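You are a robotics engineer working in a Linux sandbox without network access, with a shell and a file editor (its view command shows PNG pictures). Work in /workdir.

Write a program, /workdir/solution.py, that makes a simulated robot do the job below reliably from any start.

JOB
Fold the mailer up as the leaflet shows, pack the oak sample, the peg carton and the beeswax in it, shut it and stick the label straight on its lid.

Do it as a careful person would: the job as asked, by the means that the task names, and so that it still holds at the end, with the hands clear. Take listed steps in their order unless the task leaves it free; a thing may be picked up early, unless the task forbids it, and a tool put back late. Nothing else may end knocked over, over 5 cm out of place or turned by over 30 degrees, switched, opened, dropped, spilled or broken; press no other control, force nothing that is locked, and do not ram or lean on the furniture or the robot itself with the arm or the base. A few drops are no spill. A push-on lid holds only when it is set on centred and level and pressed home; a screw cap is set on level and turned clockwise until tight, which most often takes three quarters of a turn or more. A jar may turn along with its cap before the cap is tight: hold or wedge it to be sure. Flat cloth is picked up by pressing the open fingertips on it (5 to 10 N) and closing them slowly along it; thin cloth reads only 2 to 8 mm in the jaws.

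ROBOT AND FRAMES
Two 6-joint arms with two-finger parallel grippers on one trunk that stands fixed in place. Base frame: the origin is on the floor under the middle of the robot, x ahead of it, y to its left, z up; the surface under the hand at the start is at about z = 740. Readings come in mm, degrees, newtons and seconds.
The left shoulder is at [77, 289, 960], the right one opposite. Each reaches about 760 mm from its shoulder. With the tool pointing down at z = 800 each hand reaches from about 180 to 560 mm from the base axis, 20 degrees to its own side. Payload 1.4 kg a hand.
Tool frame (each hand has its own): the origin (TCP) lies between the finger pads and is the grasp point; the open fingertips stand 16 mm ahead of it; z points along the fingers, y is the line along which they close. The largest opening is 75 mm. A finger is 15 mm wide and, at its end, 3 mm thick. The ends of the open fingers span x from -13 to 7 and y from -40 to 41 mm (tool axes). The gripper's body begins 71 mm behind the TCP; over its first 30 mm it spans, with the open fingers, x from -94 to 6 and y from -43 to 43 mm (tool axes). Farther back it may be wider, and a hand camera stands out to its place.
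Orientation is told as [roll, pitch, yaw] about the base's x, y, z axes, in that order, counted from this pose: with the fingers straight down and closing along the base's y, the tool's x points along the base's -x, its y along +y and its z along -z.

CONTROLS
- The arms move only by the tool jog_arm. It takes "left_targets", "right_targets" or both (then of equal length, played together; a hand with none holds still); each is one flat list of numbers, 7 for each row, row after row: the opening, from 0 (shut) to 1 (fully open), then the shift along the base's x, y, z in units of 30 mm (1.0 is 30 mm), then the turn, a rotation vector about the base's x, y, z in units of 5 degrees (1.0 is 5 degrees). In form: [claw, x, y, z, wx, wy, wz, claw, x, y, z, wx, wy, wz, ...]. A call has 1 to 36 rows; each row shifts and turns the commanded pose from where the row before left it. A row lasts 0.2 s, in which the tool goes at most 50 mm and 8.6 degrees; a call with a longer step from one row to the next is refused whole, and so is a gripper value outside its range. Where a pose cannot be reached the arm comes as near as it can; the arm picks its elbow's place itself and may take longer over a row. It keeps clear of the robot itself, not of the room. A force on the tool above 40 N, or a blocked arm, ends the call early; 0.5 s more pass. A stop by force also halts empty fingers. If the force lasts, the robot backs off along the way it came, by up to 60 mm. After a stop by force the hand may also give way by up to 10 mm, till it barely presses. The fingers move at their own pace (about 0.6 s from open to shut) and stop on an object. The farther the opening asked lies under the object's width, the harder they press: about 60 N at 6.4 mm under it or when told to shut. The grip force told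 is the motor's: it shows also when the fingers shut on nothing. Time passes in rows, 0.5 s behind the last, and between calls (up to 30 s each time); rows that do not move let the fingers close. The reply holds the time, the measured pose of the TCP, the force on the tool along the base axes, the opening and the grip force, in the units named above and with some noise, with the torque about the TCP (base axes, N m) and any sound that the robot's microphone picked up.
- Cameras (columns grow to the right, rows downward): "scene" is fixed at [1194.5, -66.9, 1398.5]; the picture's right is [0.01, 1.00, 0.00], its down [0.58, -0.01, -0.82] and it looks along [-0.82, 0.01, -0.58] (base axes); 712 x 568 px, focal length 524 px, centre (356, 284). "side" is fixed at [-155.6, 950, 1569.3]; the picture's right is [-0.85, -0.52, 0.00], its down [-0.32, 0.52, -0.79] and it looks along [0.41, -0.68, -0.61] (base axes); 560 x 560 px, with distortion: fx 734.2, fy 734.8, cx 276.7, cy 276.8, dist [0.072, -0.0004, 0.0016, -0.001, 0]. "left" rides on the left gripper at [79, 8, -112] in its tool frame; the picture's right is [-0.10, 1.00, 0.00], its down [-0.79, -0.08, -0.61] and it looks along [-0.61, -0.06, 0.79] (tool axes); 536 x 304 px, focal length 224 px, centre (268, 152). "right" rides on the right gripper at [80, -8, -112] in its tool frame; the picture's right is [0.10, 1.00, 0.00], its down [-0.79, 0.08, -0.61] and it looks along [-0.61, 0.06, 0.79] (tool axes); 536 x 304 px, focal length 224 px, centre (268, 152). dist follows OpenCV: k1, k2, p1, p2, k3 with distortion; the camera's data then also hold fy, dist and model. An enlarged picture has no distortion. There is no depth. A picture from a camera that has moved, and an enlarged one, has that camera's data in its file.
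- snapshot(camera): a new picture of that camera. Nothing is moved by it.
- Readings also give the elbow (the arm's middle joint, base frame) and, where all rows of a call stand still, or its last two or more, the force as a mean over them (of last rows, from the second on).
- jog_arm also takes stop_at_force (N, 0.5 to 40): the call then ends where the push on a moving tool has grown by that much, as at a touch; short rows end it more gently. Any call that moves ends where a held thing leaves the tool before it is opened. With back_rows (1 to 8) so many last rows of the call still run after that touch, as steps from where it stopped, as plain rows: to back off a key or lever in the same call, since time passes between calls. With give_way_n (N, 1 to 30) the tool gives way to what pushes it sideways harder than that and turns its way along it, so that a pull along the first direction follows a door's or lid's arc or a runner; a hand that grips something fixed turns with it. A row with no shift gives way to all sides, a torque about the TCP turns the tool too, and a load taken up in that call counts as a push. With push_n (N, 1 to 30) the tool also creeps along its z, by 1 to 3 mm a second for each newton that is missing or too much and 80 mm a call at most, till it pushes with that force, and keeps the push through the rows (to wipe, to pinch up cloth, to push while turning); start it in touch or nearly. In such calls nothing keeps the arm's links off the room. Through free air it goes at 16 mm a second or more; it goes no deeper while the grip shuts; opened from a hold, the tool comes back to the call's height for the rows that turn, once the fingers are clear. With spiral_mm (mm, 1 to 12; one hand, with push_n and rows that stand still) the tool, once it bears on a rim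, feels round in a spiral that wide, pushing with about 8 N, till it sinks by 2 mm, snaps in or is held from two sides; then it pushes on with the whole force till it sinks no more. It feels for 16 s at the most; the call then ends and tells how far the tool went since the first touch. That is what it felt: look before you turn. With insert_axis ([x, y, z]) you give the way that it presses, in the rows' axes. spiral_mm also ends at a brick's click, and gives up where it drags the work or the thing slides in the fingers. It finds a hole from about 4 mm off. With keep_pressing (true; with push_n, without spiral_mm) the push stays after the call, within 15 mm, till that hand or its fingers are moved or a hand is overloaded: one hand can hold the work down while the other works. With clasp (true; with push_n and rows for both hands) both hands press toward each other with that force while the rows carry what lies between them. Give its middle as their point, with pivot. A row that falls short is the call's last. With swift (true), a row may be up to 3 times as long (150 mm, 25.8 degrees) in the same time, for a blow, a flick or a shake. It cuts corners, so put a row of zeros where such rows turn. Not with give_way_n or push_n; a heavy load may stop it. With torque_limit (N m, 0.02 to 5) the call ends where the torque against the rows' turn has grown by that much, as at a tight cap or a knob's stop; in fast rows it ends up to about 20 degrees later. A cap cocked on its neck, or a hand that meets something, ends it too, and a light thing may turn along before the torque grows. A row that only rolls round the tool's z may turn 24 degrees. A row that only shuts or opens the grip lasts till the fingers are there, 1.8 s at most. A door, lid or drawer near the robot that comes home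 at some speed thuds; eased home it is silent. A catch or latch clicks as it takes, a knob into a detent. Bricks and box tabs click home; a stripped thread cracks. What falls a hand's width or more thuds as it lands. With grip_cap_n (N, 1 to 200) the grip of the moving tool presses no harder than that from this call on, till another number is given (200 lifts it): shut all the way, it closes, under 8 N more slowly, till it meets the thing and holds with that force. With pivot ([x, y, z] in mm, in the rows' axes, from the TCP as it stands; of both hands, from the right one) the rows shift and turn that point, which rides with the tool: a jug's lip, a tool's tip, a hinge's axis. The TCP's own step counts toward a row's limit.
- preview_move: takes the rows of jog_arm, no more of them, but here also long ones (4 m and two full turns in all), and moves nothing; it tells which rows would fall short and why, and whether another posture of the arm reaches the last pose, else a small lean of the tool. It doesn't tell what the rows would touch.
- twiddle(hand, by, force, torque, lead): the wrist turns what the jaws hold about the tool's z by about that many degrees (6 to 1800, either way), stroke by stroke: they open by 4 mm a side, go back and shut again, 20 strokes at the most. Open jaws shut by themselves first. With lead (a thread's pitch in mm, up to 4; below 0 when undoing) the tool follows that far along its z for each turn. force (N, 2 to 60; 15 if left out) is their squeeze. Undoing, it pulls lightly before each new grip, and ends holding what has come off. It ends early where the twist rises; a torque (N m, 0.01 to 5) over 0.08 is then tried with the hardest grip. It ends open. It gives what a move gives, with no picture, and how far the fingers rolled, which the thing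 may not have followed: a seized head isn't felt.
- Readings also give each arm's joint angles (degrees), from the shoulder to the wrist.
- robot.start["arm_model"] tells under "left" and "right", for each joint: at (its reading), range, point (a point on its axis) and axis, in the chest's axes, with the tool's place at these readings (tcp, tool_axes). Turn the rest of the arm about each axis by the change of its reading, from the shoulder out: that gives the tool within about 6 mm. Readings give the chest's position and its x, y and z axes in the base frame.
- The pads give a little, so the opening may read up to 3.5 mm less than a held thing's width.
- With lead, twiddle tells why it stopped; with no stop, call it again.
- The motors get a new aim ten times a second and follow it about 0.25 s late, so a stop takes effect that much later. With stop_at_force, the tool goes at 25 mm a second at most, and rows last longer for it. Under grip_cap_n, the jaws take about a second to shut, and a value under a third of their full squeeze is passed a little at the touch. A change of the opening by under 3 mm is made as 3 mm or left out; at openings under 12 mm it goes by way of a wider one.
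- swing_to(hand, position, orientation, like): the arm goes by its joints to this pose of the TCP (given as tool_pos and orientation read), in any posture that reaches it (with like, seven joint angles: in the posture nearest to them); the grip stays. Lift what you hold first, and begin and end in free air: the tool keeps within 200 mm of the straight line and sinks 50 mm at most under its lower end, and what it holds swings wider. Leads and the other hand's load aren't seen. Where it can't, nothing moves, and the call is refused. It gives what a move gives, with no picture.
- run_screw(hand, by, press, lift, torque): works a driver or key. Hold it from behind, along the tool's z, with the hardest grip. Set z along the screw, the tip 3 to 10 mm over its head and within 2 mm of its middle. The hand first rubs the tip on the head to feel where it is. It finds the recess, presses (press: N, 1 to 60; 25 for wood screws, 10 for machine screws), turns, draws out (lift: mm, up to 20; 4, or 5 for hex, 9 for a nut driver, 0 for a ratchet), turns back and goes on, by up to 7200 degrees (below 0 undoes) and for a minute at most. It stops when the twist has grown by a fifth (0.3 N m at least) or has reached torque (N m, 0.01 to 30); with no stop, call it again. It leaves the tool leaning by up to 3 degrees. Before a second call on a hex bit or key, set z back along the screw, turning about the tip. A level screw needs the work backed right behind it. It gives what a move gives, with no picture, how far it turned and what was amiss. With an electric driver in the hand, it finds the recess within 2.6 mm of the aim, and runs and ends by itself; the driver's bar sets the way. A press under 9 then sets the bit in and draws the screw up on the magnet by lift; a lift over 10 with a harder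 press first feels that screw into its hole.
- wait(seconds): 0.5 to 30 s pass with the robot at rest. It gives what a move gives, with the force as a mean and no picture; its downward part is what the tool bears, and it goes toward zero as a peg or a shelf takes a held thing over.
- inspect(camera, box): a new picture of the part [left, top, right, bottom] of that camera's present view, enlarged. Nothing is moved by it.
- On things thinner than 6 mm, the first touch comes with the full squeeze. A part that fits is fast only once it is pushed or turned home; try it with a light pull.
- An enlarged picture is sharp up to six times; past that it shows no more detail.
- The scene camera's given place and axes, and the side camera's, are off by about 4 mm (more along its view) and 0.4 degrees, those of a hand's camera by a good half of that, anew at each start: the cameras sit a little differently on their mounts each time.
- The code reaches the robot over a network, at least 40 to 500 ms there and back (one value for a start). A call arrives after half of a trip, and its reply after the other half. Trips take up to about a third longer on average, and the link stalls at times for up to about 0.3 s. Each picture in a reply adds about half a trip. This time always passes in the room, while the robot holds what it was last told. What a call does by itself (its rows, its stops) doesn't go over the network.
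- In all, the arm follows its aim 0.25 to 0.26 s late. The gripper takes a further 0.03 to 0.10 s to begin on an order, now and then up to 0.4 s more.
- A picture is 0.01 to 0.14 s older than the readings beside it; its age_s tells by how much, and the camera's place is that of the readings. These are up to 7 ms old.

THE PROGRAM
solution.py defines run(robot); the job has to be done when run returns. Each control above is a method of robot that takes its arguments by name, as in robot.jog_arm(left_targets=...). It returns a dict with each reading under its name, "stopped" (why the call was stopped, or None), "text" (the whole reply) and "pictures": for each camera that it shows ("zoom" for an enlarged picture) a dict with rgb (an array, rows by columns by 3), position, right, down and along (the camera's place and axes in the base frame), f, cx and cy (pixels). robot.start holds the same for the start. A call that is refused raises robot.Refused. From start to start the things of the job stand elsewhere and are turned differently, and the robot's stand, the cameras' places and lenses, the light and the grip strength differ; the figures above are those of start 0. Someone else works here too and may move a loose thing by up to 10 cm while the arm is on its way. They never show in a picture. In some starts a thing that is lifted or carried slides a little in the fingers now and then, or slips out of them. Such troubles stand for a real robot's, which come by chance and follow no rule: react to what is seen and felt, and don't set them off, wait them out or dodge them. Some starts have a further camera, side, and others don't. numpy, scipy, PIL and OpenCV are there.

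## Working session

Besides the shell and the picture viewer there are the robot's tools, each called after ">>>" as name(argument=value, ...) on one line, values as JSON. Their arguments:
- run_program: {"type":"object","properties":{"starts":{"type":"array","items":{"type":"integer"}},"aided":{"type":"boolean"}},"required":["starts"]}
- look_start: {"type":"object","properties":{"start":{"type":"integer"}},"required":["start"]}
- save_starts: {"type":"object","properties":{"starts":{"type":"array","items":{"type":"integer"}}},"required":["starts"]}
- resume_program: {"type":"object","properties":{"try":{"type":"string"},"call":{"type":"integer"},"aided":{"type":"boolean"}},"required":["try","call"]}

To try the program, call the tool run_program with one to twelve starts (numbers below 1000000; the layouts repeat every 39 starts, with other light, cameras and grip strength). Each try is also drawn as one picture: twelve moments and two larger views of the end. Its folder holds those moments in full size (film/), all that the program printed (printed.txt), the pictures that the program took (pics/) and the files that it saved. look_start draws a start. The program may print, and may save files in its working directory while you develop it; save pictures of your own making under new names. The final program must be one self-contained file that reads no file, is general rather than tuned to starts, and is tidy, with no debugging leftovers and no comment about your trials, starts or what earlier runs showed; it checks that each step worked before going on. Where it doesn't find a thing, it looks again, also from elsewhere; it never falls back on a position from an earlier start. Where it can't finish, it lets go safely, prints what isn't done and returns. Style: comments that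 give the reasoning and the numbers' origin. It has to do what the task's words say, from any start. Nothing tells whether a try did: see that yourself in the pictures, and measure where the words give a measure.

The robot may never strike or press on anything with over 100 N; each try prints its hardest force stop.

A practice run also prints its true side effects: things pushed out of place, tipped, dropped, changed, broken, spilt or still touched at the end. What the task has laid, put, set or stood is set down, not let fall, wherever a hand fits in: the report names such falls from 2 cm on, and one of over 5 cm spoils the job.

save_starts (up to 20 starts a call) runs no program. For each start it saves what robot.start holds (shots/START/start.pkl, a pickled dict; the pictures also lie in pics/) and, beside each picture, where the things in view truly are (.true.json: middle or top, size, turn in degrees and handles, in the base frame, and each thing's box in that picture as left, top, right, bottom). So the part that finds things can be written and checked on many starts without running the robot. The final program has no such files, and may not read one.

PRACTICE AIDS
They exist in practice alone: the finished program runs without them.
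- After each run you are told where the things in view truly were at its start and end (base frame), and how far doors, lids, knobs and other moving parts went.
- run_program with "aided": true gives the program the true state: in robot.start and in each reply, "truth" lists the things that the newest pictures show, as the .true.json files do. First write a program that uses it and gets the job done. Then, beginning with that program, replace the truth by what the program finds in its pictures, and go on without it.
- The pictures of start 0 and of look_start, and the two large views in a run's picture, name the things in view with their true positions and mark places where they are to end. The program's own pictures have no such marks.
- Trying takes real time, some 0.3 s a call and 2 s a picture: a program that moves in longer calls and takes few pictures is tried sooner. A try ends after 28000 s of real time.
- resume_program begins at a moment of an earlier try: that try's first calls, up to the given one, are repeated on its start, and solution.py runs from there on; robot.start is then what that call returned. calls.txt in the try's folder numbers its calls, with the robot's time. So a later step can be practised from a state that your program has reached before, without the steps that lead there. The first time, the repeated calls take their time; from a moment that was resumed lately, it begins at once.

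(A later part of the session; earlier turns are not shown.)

```bash
cd /workdir && ls && wc -l src/*.py
```

```text
__pycache__
body.py
caps.py
capsfit.py
dv.py
fake.py
lib0.py
mk.sh
mont.py
old
pics
runs
shots
solution.py
src
start0
t1.py
t2.py
t3.py
t5.py
t6.py
t7.py
t8.py
t9.py
tmp
tools.py
  195 src/a_geo.py
  194 src/b_see.py
  133 src/c_world.py
  172 src/d_move.py
   58 src/y_dev.py
   45 src/z_exp.py
  797 total
```

```bash
cd /workdir && cat src/a_geo.py src/d_move.py
```

```text
import cv2
import numpy as np
from scipy.spatial.transform import Rotation

X, Y, Z = np.eye(3)
TABLE = 740.0
CARD = 3.0
HANDS = ("left", "right")


# ---------------------------------------------------------------- poses (4 x 4, mm and degrees)

def unit(v):
    return np.asarray(v, float) / np.linalg.norm(v)


def pose(R, p):
    T = np.eye(4)
    T[:3, :3], T[:3, 3] = R, p
    return T


def shift(x=0.0, y=0.0, z=0.0):
    return pose(np.eye(3), (x, y, z))


def spin(axis, degrees, about=(0, 0, 0)):
    """A turn about the line through `about` along the unit vector `axis`."""
    x, y, z = axis
    K = np.array([[0, -z, y], [z, 0, -x], [-y, x, 0]])
    R = np.eye(3) + np.sin(np.radians(degrees)) * K + (1 - np.cos(np.radians(degrees))) * K @ K
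    return pose(R, about - R @ about)


def nudge(six, about):
    """A turn by the rotation vector six[3:] about a point, then a shift by six[:3]."""
    angle = np.linalg.norm(six[3:])
    return shift(*six[:3]) @ spin(six[3:] / max(angle, 1e-12), angle, about)


def between(A, B):
    """The shift and the rotation vector that take pose A to pose B."""
    return np.r_[B[:3, 3] - A[:3, 3], Rotation.from_matrix(B[:3, :3] @ A[:3, :3].T).as_rotvec(degrees=True)]


def inverse(T):
    return pose(T[:3, :3].T, -T[:3, :3].T @ T[:3, 3])


def apply(T, points):
    return np.asarray(points, float) @ T[:3, :3].T + T[:3, 3]


def cos(degrees):
    return np.cos(np.radians(degrees))


def sin(degrees):
    return np.sin(np.radians(degrees))


# ---------------------------------------------------------------- the blank

def mirrored(half):
    return half + [(-u, v) for u, v in reversed(half)]


def blank_panels():
    """name -> (parent, point on the crease, crease axis, outline), as the blank lies flat."""
    notch = [(11 * cos(a), -127.5 + 11 * sin(a)) for a in (70, 35, 0)]
    corner = [(55 + 22 * cos(a), 283 + 22 * sin(a)) for a in (0, 22, 45, 68, 90)]
    panels = {
        "floor": (None, (0, 0), X, mirrored([(93.2, -59), (93.2, 59)])),
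        "front": ("floor", (0, -59), -X, mirrored(notch + [(90.3, -127.5), (90.3, -59)])),
        "back": ("floor", (0, 59), X, mirrored([(90.3, 59), (90.3, 128)])),
        "lid": ("back", (0, 128), X, mirrored([(82.4, 128), (82.4, 243)])),
        "tuck": ("lid", (0, 243), X, mirrored([(77, 243)] + corner)),
    }
    ear = [(90, 62), (141, 62), (144, 65), (144, 110.5), (119, 124), (90, 125.3)]
    one_side = {
        "front ear": ("front", 90, [(u, -v) for u, v in ear]),
        "back ear": ("back", 90, ear),
        "outer": ("floor", 93.2, [(93.2, -60.2), (162.3, -60.2), (162.3, 60.2), (93.2, 60.2)]),
        "top": ("outer", 162.3, [(162.3, -56.3), (169.2, -56), (169.2, 56), (162.3, 56.3)]),
        "inner": ("top", 169.2, [(169.2, -56), (235.3, -52.8), (235.3, 52.8), (169.2, 56)]),
        "wing": ("lid", 81.7, [(81.7, 130.5), (91, 131.4), (99.3, 134.6), (111.2, 142.7), (124, 155.2),
                               (136.6, 171.6), (141, 179.4), (141, 214.5), (81.7, 236)]),
    }
    for side, s in (("right", 1), ("left", -1)):
        for name, (parent, crease, outline) in one_side.items():
            parent = f"{side} {parent}" if parent in one_side else parent
            panels[f"{side} {name}"] = (parent, (s * crease, 0), -s * Y, [(s * u, v) for u, v in outline])
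    return {name: (parent, np.array([*at, CARD / 2]), axis, np.array([(u, v, CARD / 2) for u, v in outline]))
            for name, (parent, at, axis, outline) in panels.items()}


PANELS = blank_panels()
CREASES = list(PANELS)[1:]


def panel_frames(floor, angles):
    """name -> the pose that carries the flat blank's coordinates to where that panel is."""
    frames = {"floor": floor}
    for name in CREASES:
        parent, at, axis, _ = PANELS[name]
        frames[name] = frames[parent] @ spin(axis, angles.get(name, 0.0), at)
    return frames


def lineage(name):
    """The creases between the floor and a panel."""
    return [] if name == "floor" else lineage(PANELS[name][0]) + [name]


def panel_map():
    """Which panel (counted from 1) each square millimetre of the flat blank belongs to."""
    owner = np.zeros((640, 640), np.uint8)
    for k, (_, _, _, outline) in enumerate(PANELS.values()):
        cv2.fillPoly(owner, [np.round((outline[:, :2] + 320) * 8).astype(np.int32)], k + 1, shift=3)
    return owner


OWNER = panel_map()


def owner_at(points):
    ij = np.clip(np.nan_to_num(points[..., :2]) + 320.5, 0, 639).astype(int)
    return OWNER[ij[..., 1], ij[..., 0]]


def edge_samples():
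    """A point every 4 mm round each panel: its panel, place and outward normal, and whether the edge is cut."""
    panel, points, normals = [], [], []
    for k, (_, _, _, outline) in enumerate(PANELS.values()):
        following = np.roll(outline, -1, 0)
        sense = np.sign(np.cross(outline, following)[:, 2].sum())
        for a, b in zip(outline, following):
            n = max(1, int(np.linalg.norm(b - a) / 4))
            panel += [k] * n
            points += [a + (b - a) * (i + 0.5) / n for i in range(n)]
            normals += [sense * np.cross(unit(b - a), Z)] * n
    panel, points, normals = np.array(panel), np.array(points), np.array(normals)
    cut = np.ones(len(panel), bool)
    for k, (parent, at, axis, _) in enumerate(PANELS.values()):
        if parent:
            on_crease = np.linalg.norm(np.cross(points - at, axis), axis=1) < 1
            beside = owner_at(points + 2 * normals) == k + 1
            cut &= ~(on_crease & ((panel == k) | beside))
    return panel, points, normals, cut


EDGE_PANEL, EDGE_POINT, EDGE_NORMAL, EDGE_CUT = edge_samples()


# ---------------------------------------------------------------- kinematics

REAL_JOINTS = [0, 1, 3, 4, 5, 6]


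class Chain:
    """Kinematics of one arm, from the table in robot.start."""

    def __init__(self, start, hand):
        model = start["arm_model"][hand]
        chest = pose(np.array(start["chest axes"], float).T, start["chest position"])
        self.at = np.array(model["at"])[REAL_JOINTS]
        self.limits = np.array(model["range"])[REAL_JOINTS]
        self.points = apply(chest, np.array(model["point"])[REAL_JOINTS])
        self.axes = np.array([unit(chest[:3, :3] @ a) for a in np.array(model["axis"])[REAL_JOINTS]])
        self.tool = chest @ pose(Rotation.from_matrix(np.array(model["tool_axes"]).T).as_matrix(), model["tcp"])

    def forward(self, q):
        """The tool's pose, and each joint's point and axis."""
        T, points, axes = np.eye(4), np.zeros((6, 3)), np.zeros((6, 3))
        for k in range(6):
            points[k], axes[k] = T[:3, :3] @ self.points[k] + T[:3, 3], T[:3, :3] @ self.axes[k]
            T = T @ spin(self.axes[k], q[k] - self.at[k], self.points[k])
        return T @ self.tool, points, axes

    def jacobian(self, q):
        """mm and degrees at the TCP for each degree of each joint."""
        tool, points, axes = self.forward(q)
        return np.vstack([np.radians(np.cross(axes, tool[:3, 3] - points)).T, axes.T])

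    def solve(self, tool, q):
        """The joint angles for a pose, sought from q on, and how far they miss it (a degree counts as 4 mm)."""
        weight = np.array([1, 1, 1, 4, 4, 4.0])
        for _ in range(40):
            miss = between(self.forward(q)[0], tool) * weight
            if np.abs(miss).max() < 0.05:
                break
            J = self.jacobian(q) * weight[:, None]
            step = np.linalg.solve(J.T @ J + 0.05 * np.eye(6), J.T @ miss)
            q = np.clip(q + step * min(1, 20 / np.abs(step).max()), *self.limits.T)
        return q, np.abs(miss).max()


# ---------------------------------------------------------------- moving

OPEN = 75.0
ROW = 0.2
# Degrees that each joint gives for a newton metre.
GIVE = np.array([0.72, 0.72, 0.72, 5.7, 5.7, 5.7])


class Hindered(Exception):
    """A step did not go as it should."""


class Aim:
    """Where a hand is to be: its true pose, its opening, and the force that it is to put on the tool point `at`."""

    def __init__(self, tool, width, force=(0, 0, 0), at=(0, 0, 16)):
        self.tool, self.width, self.force, self.at = tool, width, np.array(force, float), np.array(at, float)

    def moved(self, T):
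        return Aim(T @ self.tool, self.width, T[:3, :3] @ self.force, self.at)

    def but(self, width=None, force=None):
        return Aim(self.tool, self.width if width is None else width, self.force if force is None else force, self.at)

    def toward(self, other, share):
        tool = nudge(between(self.tool, other.tool) * share, self.tool[:3, 3]) @ self.tool
        return Aim(tool, other.width, self.force + (other.force - self.force) * share, other.at)


def aim(point, camera, lean=(0, 0), width=0.0, force=(0, 0, 0), at=(0, 0, 16)):
    """The hand with its point `at` on `point`, fingers down, the camera's side toward the bearing `camera`,
    and its top leant toward +u and then toward +v by `lean`."""
    turn = spin(-X, lean[1]) @ spin(Y, lean[0]) @ spin(Z, camera) @ spin(X, 180)
    return Aim(shift(*point) @ turn @ shift(*-np.array(at, float)), width, force, at)


def fingertip(width, finger=0):
    """The corners of a fingertip (+1 or -1 along the tool's y), or of both (0)."""
    sides = [s * (width / 2 + y) for s in ([finger] if finger else [1, -1]) for y in (0, 4.5)]
    return np.array([(x, y, 16.3) for x in (-8.5, 7) for y in sides])


def touch(point, way, camera, lean=(0, 0), width=0.0, force=(0, 0, 0), finger=0):
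    """As `aim`, with the fingertip that leads along `way` just touching the plane across it at `point`."""
    corners = fingertip(width, finger)
    middle = corners.mean(0)
    turn = aim(point, camera, lean).tool[:3, :3]
    ahead = ((corners - middle) @ turn.T @ way).max()
    return aim(np.array(point) - ahead * np.array(way), camera, lean, width, force, middle)


class Arm:
    """Turns aims into rows. The joints stick till the command leads them by a certain angle, which is learnt."""

    def __init__(self, world, hand, start):
        self.world, self.hand, self.chain = world, hand, world.chains[hand]
        self.lead = np.outer([-1, 1], [0.3, 1.0, 0.8, 0.6, 0.6, 0.4])
        self.way = np.zeros(6)
        self.read(start)
        self.command, self.aim, self.aim_q = self.told, Aim(self.tool(), OPEN), self.q

    def read(self, reply):
        turn = Rotation.from_euler("xyz", reply[self.hand + "_orientation"], degrees=True).as_matrix()
        self.told = pose(turn @ np.diag([-1.0, 1, -1]), reply[self.hand + "_tool_pos"])
        self.q = self.chain.solve(self.told, np.array(reply[self.hand + "_joint angles"])[REAL_JOINTS])[0]
        self.width = reply[self.hand + "_width"]
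        self.force = np.array(reply[self.hand + "_contact_force"])

    def tool(self):
        return self.world.correction(self.hand, self.q, self.way) @ self.told

    def torques(self, q, goal):
        wrench = np.r_[goal.force, np.cross(goal.tool[:3, :3] @ goal.at, goal.force) * np.radians(1)]
        return wrench @ self.chain.jacobian(q) / np.radians(1) / 1000

    def row(self, goal):
        q = self.aim_q
        for _ in range(2):
            q = self.chain.solve(inverse(self.world.correction(self.hand, q, self.way)) @ goal.tool, q)[0]
        told = inverse(self.world.correction(self.hand, q, self.way)) @ goal.tool
        load = GIVE * self.torques(q, goal)
        change = q - self.aim_q + 0.3 * (load - GIVE * self.torques(self.aim_q, self.aim))
        self.way = np.clip(self.way + change / 0.1, -1, 1)
        lead = self.lead.mean(0) + (self.lead[1] - self.lead[0]) / 2 * self.way + load
        command = self.chain.forward(q + lead)[0] @ inverse(self.chain.forward(q)[0]) @ told
        step = between(self.command, command)
        self.command, self.aim, self.aim_q = command, goal, q
        n = int(max(np.linalg.norm(step[:3]) / 48, np.linalg.norm(step[3:]) / 8.3)) + 1
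        return [[goal.width / OPEN, *(step[:3] / n / 30), *(step[3:] / n / 5)]] * n

    def learn(self):
        lead = self.chain.solve(self.command, self.q)[0] - self.q
        for side, moved in enumerate((self.way < -0.99, self.way > 0.99)):
            self.lead[side, moved] += 0.7 * np.clip(lead - self.lead[side], -0.8, 0.8)[moved]

    def restart(self):
        """Lets the next move set out from where the hand is, not from where it was to be."""
        self.aim, self.aim_q = Aim(self.tool(), self.aim.width), self.q


class Rig:
    """The robot, as told in the world's true frame."""

    def __init__(self, robot):
        self.robot = robot
        self.world = World(robot.start)
        self.arms = {hand: Arm(self.world, hand, robot.start) for hand in HANDS}
        for hand in HANDS:
            self.world.mounts[hand] = find_mount(View(robot.start["pictures"][hand]), hand)[0]

    def call(self, tool, **arguments):
        return getattr(self.robot, tool)(**arguments)

    def play(self, paths, speed, rest=0, **options):
        """Takes each hand through its aims (the hands' n-th aims together) at `speed` mm a second."""
        rows = {hand: [] for hand in paths}
        for k in range(max(map(len, paths.values()))):
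            legs = {hand: (self.arms[hand].aim, path[min(k, len(path) - 1)]) for hand, path in paths.items()}
            count = 1
            for begin, end in legs.values():
                change = between(begin.tool, end.tool)
                length = max(np.linalg.norm(change[:3]), np.linalg.norm(change[3:]) * 3,
                             np.linalg.norm(end.force - begin.force) * 2)
                count = max(count, length / (speed * ROW), np.linalg.norm(change[3:]) / 7.5)
            count = int(np.ceil(count - 0.05))
            for i in range(count):
                for hand, (begin, end) in legs.items():
                    rows[hand] += self.arms[hand].row(begin.toward(end, (i + 1) / count))
                for made in rows.values():
                    made += [[made[-1][0]] + [0] * 6] * (max(map(len, rows.values())) - len(made))
        for made in rows.values():
            made += [[made[-1][0]] + [0] * 6] * rest
        total = max(map(len, rows.values()))
        for first in range(0, total, 36):
            reply = self.call("jog_arm", **options, **{
                hand + "_targets": [float(x) for row in made[first:first + 36] for x in row] for hand, made in rows.items()})
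            for arm in self.arms.values():
                arm.read(reply)
            if reply["stopped"] or "out of reach" in reply["text"]:
                raise Hindered(reply["stopped"] or "a pose was out of reach")
        return reply

    def go(self, speed=170, within=None, **paths):
        """Through free air; with `within`, it corrects till the fingertips are so many mm from the last aims."""
        for _ in range(4):
            for hand in paths:
                self.arms[hand].restart()
            self.play(paths, speed, rest=1 if within else 0)
            for hand in paths:
                self.arms[hand].learn()
            paths = {hand: path[-1:] for hand, path in paths.items() if within and np.linalg.norm(
                apply(self.arms[hand].tool(), path[-1].at) - apply(path[-1].tool, path[-1].at)) > within}
            if not paths:
                break

    def push(self, speed=50, rest=0, **paths):
        """In touch with something: the lag tells nothing about the joints' friction then."""
        return self.play(paths, speed, rest)

    def view(self, name, picture=None):
        view = View(picture or self.call("snapshot", camera=name)["pictures"][name])
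        view.name = name
        if name in HANDS:
            view.q, view.way = self.arms[name].q, self.arms[name].way
        self.world.place(view)
        view.hidden = np.maximum(*(hand_mask(view, arm.tool(), arm.width) for arm in self.arms.values()))
        return view

    def look(self, *names, **options):
        return self.world.fit([self.view(name) for name in names], **options)
```

```bash
cd /workdir && cat src/y_dev.py src/z_exp.py && cat fake.py dv.py mk.sh
```

```text
import pickle, os, copy, time, traceback
np.set_printoptions(precision=1, suppress=True, linewidth=200)
class Dev(Rig):
    def __init__(s, robot):
        s.n = 0; s.tr = {}; s.log = []; s.fits = []; s.out = open('log.txt', 'a'); s.clock = 0
        s.upd(robot.start); s.cams = {k: View(v) for k, v in robot.start['pictures'].items() if k not in HANDS}
        super().__init__(robot)
        fit = s.world.fit
    def upd(s, r):
        for t in r.get('truth', []): s.tr[t['name']] = t
        if 'truth' in r: s.fresh = [t['name'] for t in r['truth']]
        s.clock = r.get('clock', s.clock)
    def call(s, tool, **a):
        r = super().call(tool, **a); s.n += 1; s.upd(r)
        if tool == 'jog_arm':
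            s.log.append(dict(n=s.n, r={k: v for k, v in r.items() if k not in ('truth', 'pictures')}, **{h: (m.command, m.aim.tool, m.aim.force, m.way, m.lead.copy()) for h, m in s.arms.items()}))
            extra = [l for l in r['text'].split('\n') if not any(l.startswith(k) for k in ('clock', 'left_', 'right_', 'chest', 'left joints allow', 'right joints allow'))]
            if extra: s.say('  ', s.n, extra)
        return r
    def say(s, *a): print(*a, file=s.out, flush=True)
    def look(s, *names, **o):
        w = s.world; views = [s.view(n) for n in names]; x, P = w.x.copy(), w.P.copy()
        g = w.fit(views, **o)
        vs = []
        for v in views:
            v = copy.copy(v); v.rgb = v.rgb.clip(0, 255).astype(np.uint8); vs.append(v.__dict__)
        s.fits.append(dict(n=s.n, views=vs, x0=x, P0=P, x=w.x.copy(), mounts=w.mounts, truth={k: s.tr[k] for k in getattr(s, 'fresh', [])}))
        s.say(f'   look {s.n} {names} {g[0]}/{g[1]} mailer', w.x[w.at['mailer']], 'd', (w.x - x)[w.at['mailer']], ' '.join(f'{s.short(k)}={a:.0f}' for k, a in w.angles().items() if abs(a) > 2))
        return g
    def short(s, k): return ''.join(w[0] for w in k.split()) if ' ' in k else k[:2]
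    def zoom(s, name, P, half):
        v = s.cams[name]; p = v.project(P); h = half * v.f[0] / v.depth(P)
        return s.call('inspect', camera=name, box=[int(p[0] - h), int(p[1] - h), int(p[0] + h), int(p[1] + h)])
    def show(s, tag, *hs):
        B = inverse(s.world.floor()); m = s.tr.get('mailer')
        out = f"{s.n} t={s.clock:.0f} {tag}:" + (f" M={m['centre']},{m['yaw']},{m['tilt']}" if m else '')
        for h in hs:
            a = s.arms[h]; p = apply(B @ a.tool(), a.aim.at)
            out += f" | {h[0]} at{p} err{p - apply(B @ a.aim.tool, a.aim.at)} F{B[:3,:3] @ a.force} w{a.width}"
        out += ' ' + ' '.join(s.short(n[7:]) + f"={s.tr[n]['now']:.0f}" for n in getattr(s, 'fresh', []) if abs(s.tr[n].get('now', 0)) >= 1)
        s.say(out)
    def save(s):
        pickle.dump(dict(start={k: v for k, v in s.robot.start.items() if k != 'pictures'}, log=s.log, fits=s.fits), open('log.pkl', 'wb'))
def run(robot):
    d = Dev(robot)
    try: experiment(d)
    except Exception: print(traceback.format_exc())
    d.save()
def calibrate(d):
    w = d.world; m = d.tr['mailer']; w.reset(w.at['mailer'], [*m['centre'][:2], m['yaw']], [1, 1, .5])
    for h in HANDS: w.fit([d.view(h, d.robot.start['pictures'][h])], (30, 30, 20, 20, 12, 8, 5, 3, 2, 2))
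    B = shift(*w.floor()[:3, 3]) @ spin(Z, -90)
    for (u, v, z), cam, lean in (((140, 20, 130), -80, (0, 0)), ((130, -30, 90), -40, (25, -12)), ((130, 20, 100), 0, (5, 0)), ((120, 0, 70), 0, (25, 0))):
        d.go(left=[aim((-u, v, z), -180 - cam, (-lean[0], lean[1]), OPEN).moved(B)], right=[aim((u, v, z), cam, lean, OPEN).moved(B)])
        d.show('cal', *HANDS)
        d.look('left', 'right', reaches=(20, 12, 8, 5, 3, 2, 2))
def experiment(d):
    w = d.world; calibrate(d)
    N = int(os.environ.get('V') or os.getcwd().split('start')[-1]); V = N // 39
    def F(*aims): return [a.moved(w.floor()) for a in aims]
    def hold(h, p, cam, lean, f=20):
        a = touch((*p, 3), -Z, cam, lean)
        d.go(**{h: F(a.moved(shift(z=40)), a.moved(shift(z=6)))}); d.push(**{h: F(a, a.but(force=-f * Z))})
    def unhold(h):
        a = d.arms[h].aim; d.push(**{h: [a.but(force=0 * Z)]}); d.go(**{h: [a.but(force=0 * Z).moved(shift(z=40))]})
    if N % 39 == 19:
        def behind(a, r=56, gap=0):
            n = np.array([0, sin(a), cos(a)])
            return touch(np.array([70, -59 - r * cos(a), 1.5 + r * sin(a)]) - (1.5 + gap) * n, n, 0, (15, -3 + max(a - 90, 0) * .1))
        def under(a, f=0, gap=0): return aim((70, -59 - (68.5 + gap) * cos(a), 1.5 + 68.5 * sin(a)), 0, (0, -6), 0, f * np.array([-.25, cos(a), -sin(a)]) + min(f, 2) * np.array([0, sin(a), cos(a)]), at=(0, -4, 5))
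        d.go(right=F(under(0, 0, 8).moved(shift(50, 0, 50))))
        hold('left', (-30, 35), 270, (-22, 0), 22)
        d.go(right=F(under(0, 0, 8).moved(shift(z=30)), under(0, 0, 6)))
        d.push(right=F(under(0, 7), under(15, 7), under(30, 6), under(45, 4), under(60, 1))); d.show('60', 'right')
        for top in (90, 110, 130, 150, 165):
            if top == 130: unhold('left'); hold('left', (-60, 30), 180, (-32, 0), 15)
            d.push(right=F(*[behind(a) for a in range(top % 20 + 60, top + 1, 20)]), speed=70); d.show(f'to {top}', 'right')
            if top > 140: d.zoom('scene', w.floor()[:3, 3], 200)
            d.push(right=F(*[behind(a) for a in range(top, 49, -20)], behind(50, 50, 8)), speed=70); d.show(f'released', 'right')
    else:
        def pad(u, z, f, width=32, lean=8): return aim((u, -88, z), -90, (lean, 0), width, f, at=(0, -width / 2, 16.3))
        def arc(a, f): return pad(90 + 53 * cos(a), .5 + 53 * sin(a), (-f * cos(a) - .8 * sin(a), 0, .8 * cos(a) - f * sin(a)))
        d.go(right=F(pad(150, 40, 0 * Z)))
        hold('left', (-30, -88), 270, (-22, 0), 15)
        for k in range(4):
            d.go(right=F(pad(147.5, 5, 0 * Z, 40)), within=1); w.loosen(1, .5); d.look('left', 'right')
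            d.push(right=F(pad(147, .5, (0, 0, -1), 40), pad(147, .5, (0, 0, -1), 40), pad(143, .5, (-3.5, 0, -.7))), speed=30, rest=1); d.show('edge', 'right')
            d.push(right=F(*[arc(a, f) for a, f in ((8, 3.5), (15, 3.5), (30, 3), (45, 2))]), speed=50); d.show('45', 'right')
            d.push(right=F(pad(150, 40, 0 * Z))); d.show('released', 'right')
            if d.tr['mailer right front ear']['now'] > 12: break
        def behind(a, r=44, gap=0):
            n = np.array([-sin(a), 0, cos(a)])
            return touch(np.array([90 + r * cos(a), -88, 1.5 + r * sin(a)]) - (1.5 + gap) * n, n, -90, (30, 0))
        def under(a, f=0, gap=0): return aim((90 + (54 + gap) * cos(a), -88, 1.5 + 54 * sin(a)), -90, (30, 0), 0, f * np.array([-cos(a), 0, -sin(a)]), at=(0, 4, 7))
        d.go(right=F(under(22, 0, 10)))
        d.push(right=F(under(22, 2), under(45, 1), under(60))); d.show('60', 'right')
        for top in (70, 90, 110, 130, 150, 170):
            d.push(right=F(*[behind(a) for a in range(top % 20 + 60, top + 1, 20)]), speed=70); d.show(f'to {top}', 'right')
            if top > 140: d.zoom('scene', w.floor()[:3, 3], 200)
            d.push(right=F(*[behind(a) for a in range(top, 49, -20)], behind(40, 50, 8)), speed=70); d.show(f'released', 'right')
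    d.call('wait', seconds=10); d.show('waited')
"""Dry run: a kinematic stand-in for the robot, to catch errors and joint limits."""
import sys,os
from tools import start,truth
import body,caps
g={}; exec(compile(open('/workdir/solution.py').read(),'solution.py','exec'),g); globals().update(g)
class Fake:
    class Refused(Exception): pass
    def __init__(s,i):
        s.start=start(i); s.start['truth']=list(truth(i).values()); s.r=dict(s.start); s.ch={h:Chain(s.start,h) for h in HANDS}
        s.q={h:s.ch[h].at for h in HANDS}; s.t=0
        s.T={h:pose(Rotation.from_euler('xyz',s.r[h+'_orientation'],degrees=True).as_matrix()@np.diag([-1.,1,-1]),s.r[h+'_tool_pos']) for h in HANDS}
    def jog_arm(s,**k):
        txt='clock'; R={h:np.reshape(k[h+'_targets'],(-1,7)) for h in HANDS if h+'_targets' in k}; N=len(next(iter(R.values()))); assert N<=36 and all(len(r)==N for r in R.values())
        worst={}
        def note(key,val,info): 
            if val<worst.get(key,(1e9,))[0]: worst[key]=(val,info)
        for i in range(N):
            for h,rows in R.items():
                r=rows[i]; assert 0<=r[0]<=1 and np.linalg.norm(r[1:4])*30<=50 and np.linalg.norm(r[4:])*5<=8.6
                s.T[h]=nudge(np.r_[r[1:4]*30,r[4:]*5],s.T[h][:3,3])@s.T[h]
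                s.q[h],m=s.ch[h].solve(s.T[h],s.q[h]); mg=np.abs(s.q[h][:,None]-s.ch[h].limits).min(1)-m
                if s.q[h][2]<14: mg[2]=min(mg[2],s.q[h][2]-9)
                note(h+' joint',mg.min(),f'j{mg.argmin()+1} {s.q[h].round()}'); s.r[h+'_width']=max(r[0]*75,0)
            if True:
                A={h:caps.links(s.ch[h],s.q[h],s.r[h+'_width']) for h in HANDS}
                g=caps.gap(A['left'],A['right']); note('gap',g[0],f'{g[1:]} row {i}')
                for h in R: note(h+' bar',*caps.bar(A[h]))
        for h in R:
            s.r[h+'_tool_pos']=s.T[h][:3,3]; s.r[h+'_orientation']=Rotation.from_matrix(s.T[h][:3,:3]@np.diag([-1.,1,-1])).as_euler('xyz',degrees=True)
            s.r[h+'_joint angles']=np.insert(s.q[h],2,0)
        for key,(v,info) in worst.items():
            if v<{'joint':5,'gap':25,'bar':20,'table':5}[key.split()[-1]]: txt+=f'\nLIMIT {key} {v:.0f} {info}'
        s.t+=N*.2+.8
        return dict(s.r,text=txt,clock=s.t,stopped=None)
    def wait(s,seconds): s.t+=seconds; return dict(s.r,text='clock',clock=s.t,stopped=None)
    def snapshot(s,camera): return dict(pictures={camera:s.start['pictures'][camera]})
    def inspect(s,camera,box): return dict(pictures={'zoom':s.start['pictures'][camera]})
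World.fit=lambda s,*a,**k:(100,100)
Arm.learn=lambda s:s.lead.fill(0)
find_mount=g['find_mount']=lambda v,h:(nominal_mount(h),1)
os.makedirs('/workdir/tmp/fake',exist_ok=True); os.chdir('/workdir/tmp/fake')
for i in sys.argv[1:]:
    open('log.txt','w').close(); t=time.time(); run(Fake(int(i))); L=open('log.txt').read().split('\n')
    print('start',i,'cpu',round(time.time()-t,1),[l for l in L if ' t=' in l][-1][:30])
    for k,l in enumerate(L):
        if 'LIMIT' in l: print(l[:230].replace('LIMIT ',''),'<',next((m.split(':')[0] for m in L[k:] if ' t=' in m),''))
import sys,pickle,glob,json,time
from PIL import Image
for f in sorted(glob.glob('/workdir/src/[a-x]_*.py')): exec(compile(open(f).read(),f,'exec'))
np.set_printoptions(precision=2,suppress=True,linewidth=200)
from tools import truth,start
def draw(w,v,reach=2,k=1.5):
    e,J,m,f=w.misses(v,reach)
    im=cv2.resize(v.rgb.clip(0,255).astype(np.uint8),None,fx=k,fy=k,interpolation=cv2.INTER_CUBIC)
    for p,ok,b,mm in zip(e.pixels,f,e.bare,m):
        cv2.circle(im,tuple(np.round(((p+.5)*k-.5)*8).astype(int)),10,((0,255,0) if b else (0,255,255)) if ok and abs(mm)<1.2 else (255,0,0),-1,cv2.LINE_AA,3)
    return im
def sheet(ims,cols,name='/workdir/tmp/m.png'):
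    h=max(i.shape[0] for i in ims); w=max(i.shape[1] for i in ims)
    S=np.zeros((h*(-(-len(ims)//cols)),w*cols,3),np.uint8)
    for k,i in enumerate(ims): S[k//cols*h:k//cols*h+i.shape[0],k%cols*w:k%cols*w+i.shape[1]]=i
    Image.fromarray(S).save(name)
#!/bin/bash
# usage: mk.sh [experiment file] -> solution.py
cd /workdir; cat src/[a-y]_*.py ${1:-src/z_exp.py} > solution.py; python3 -m py_compile solution.py
```

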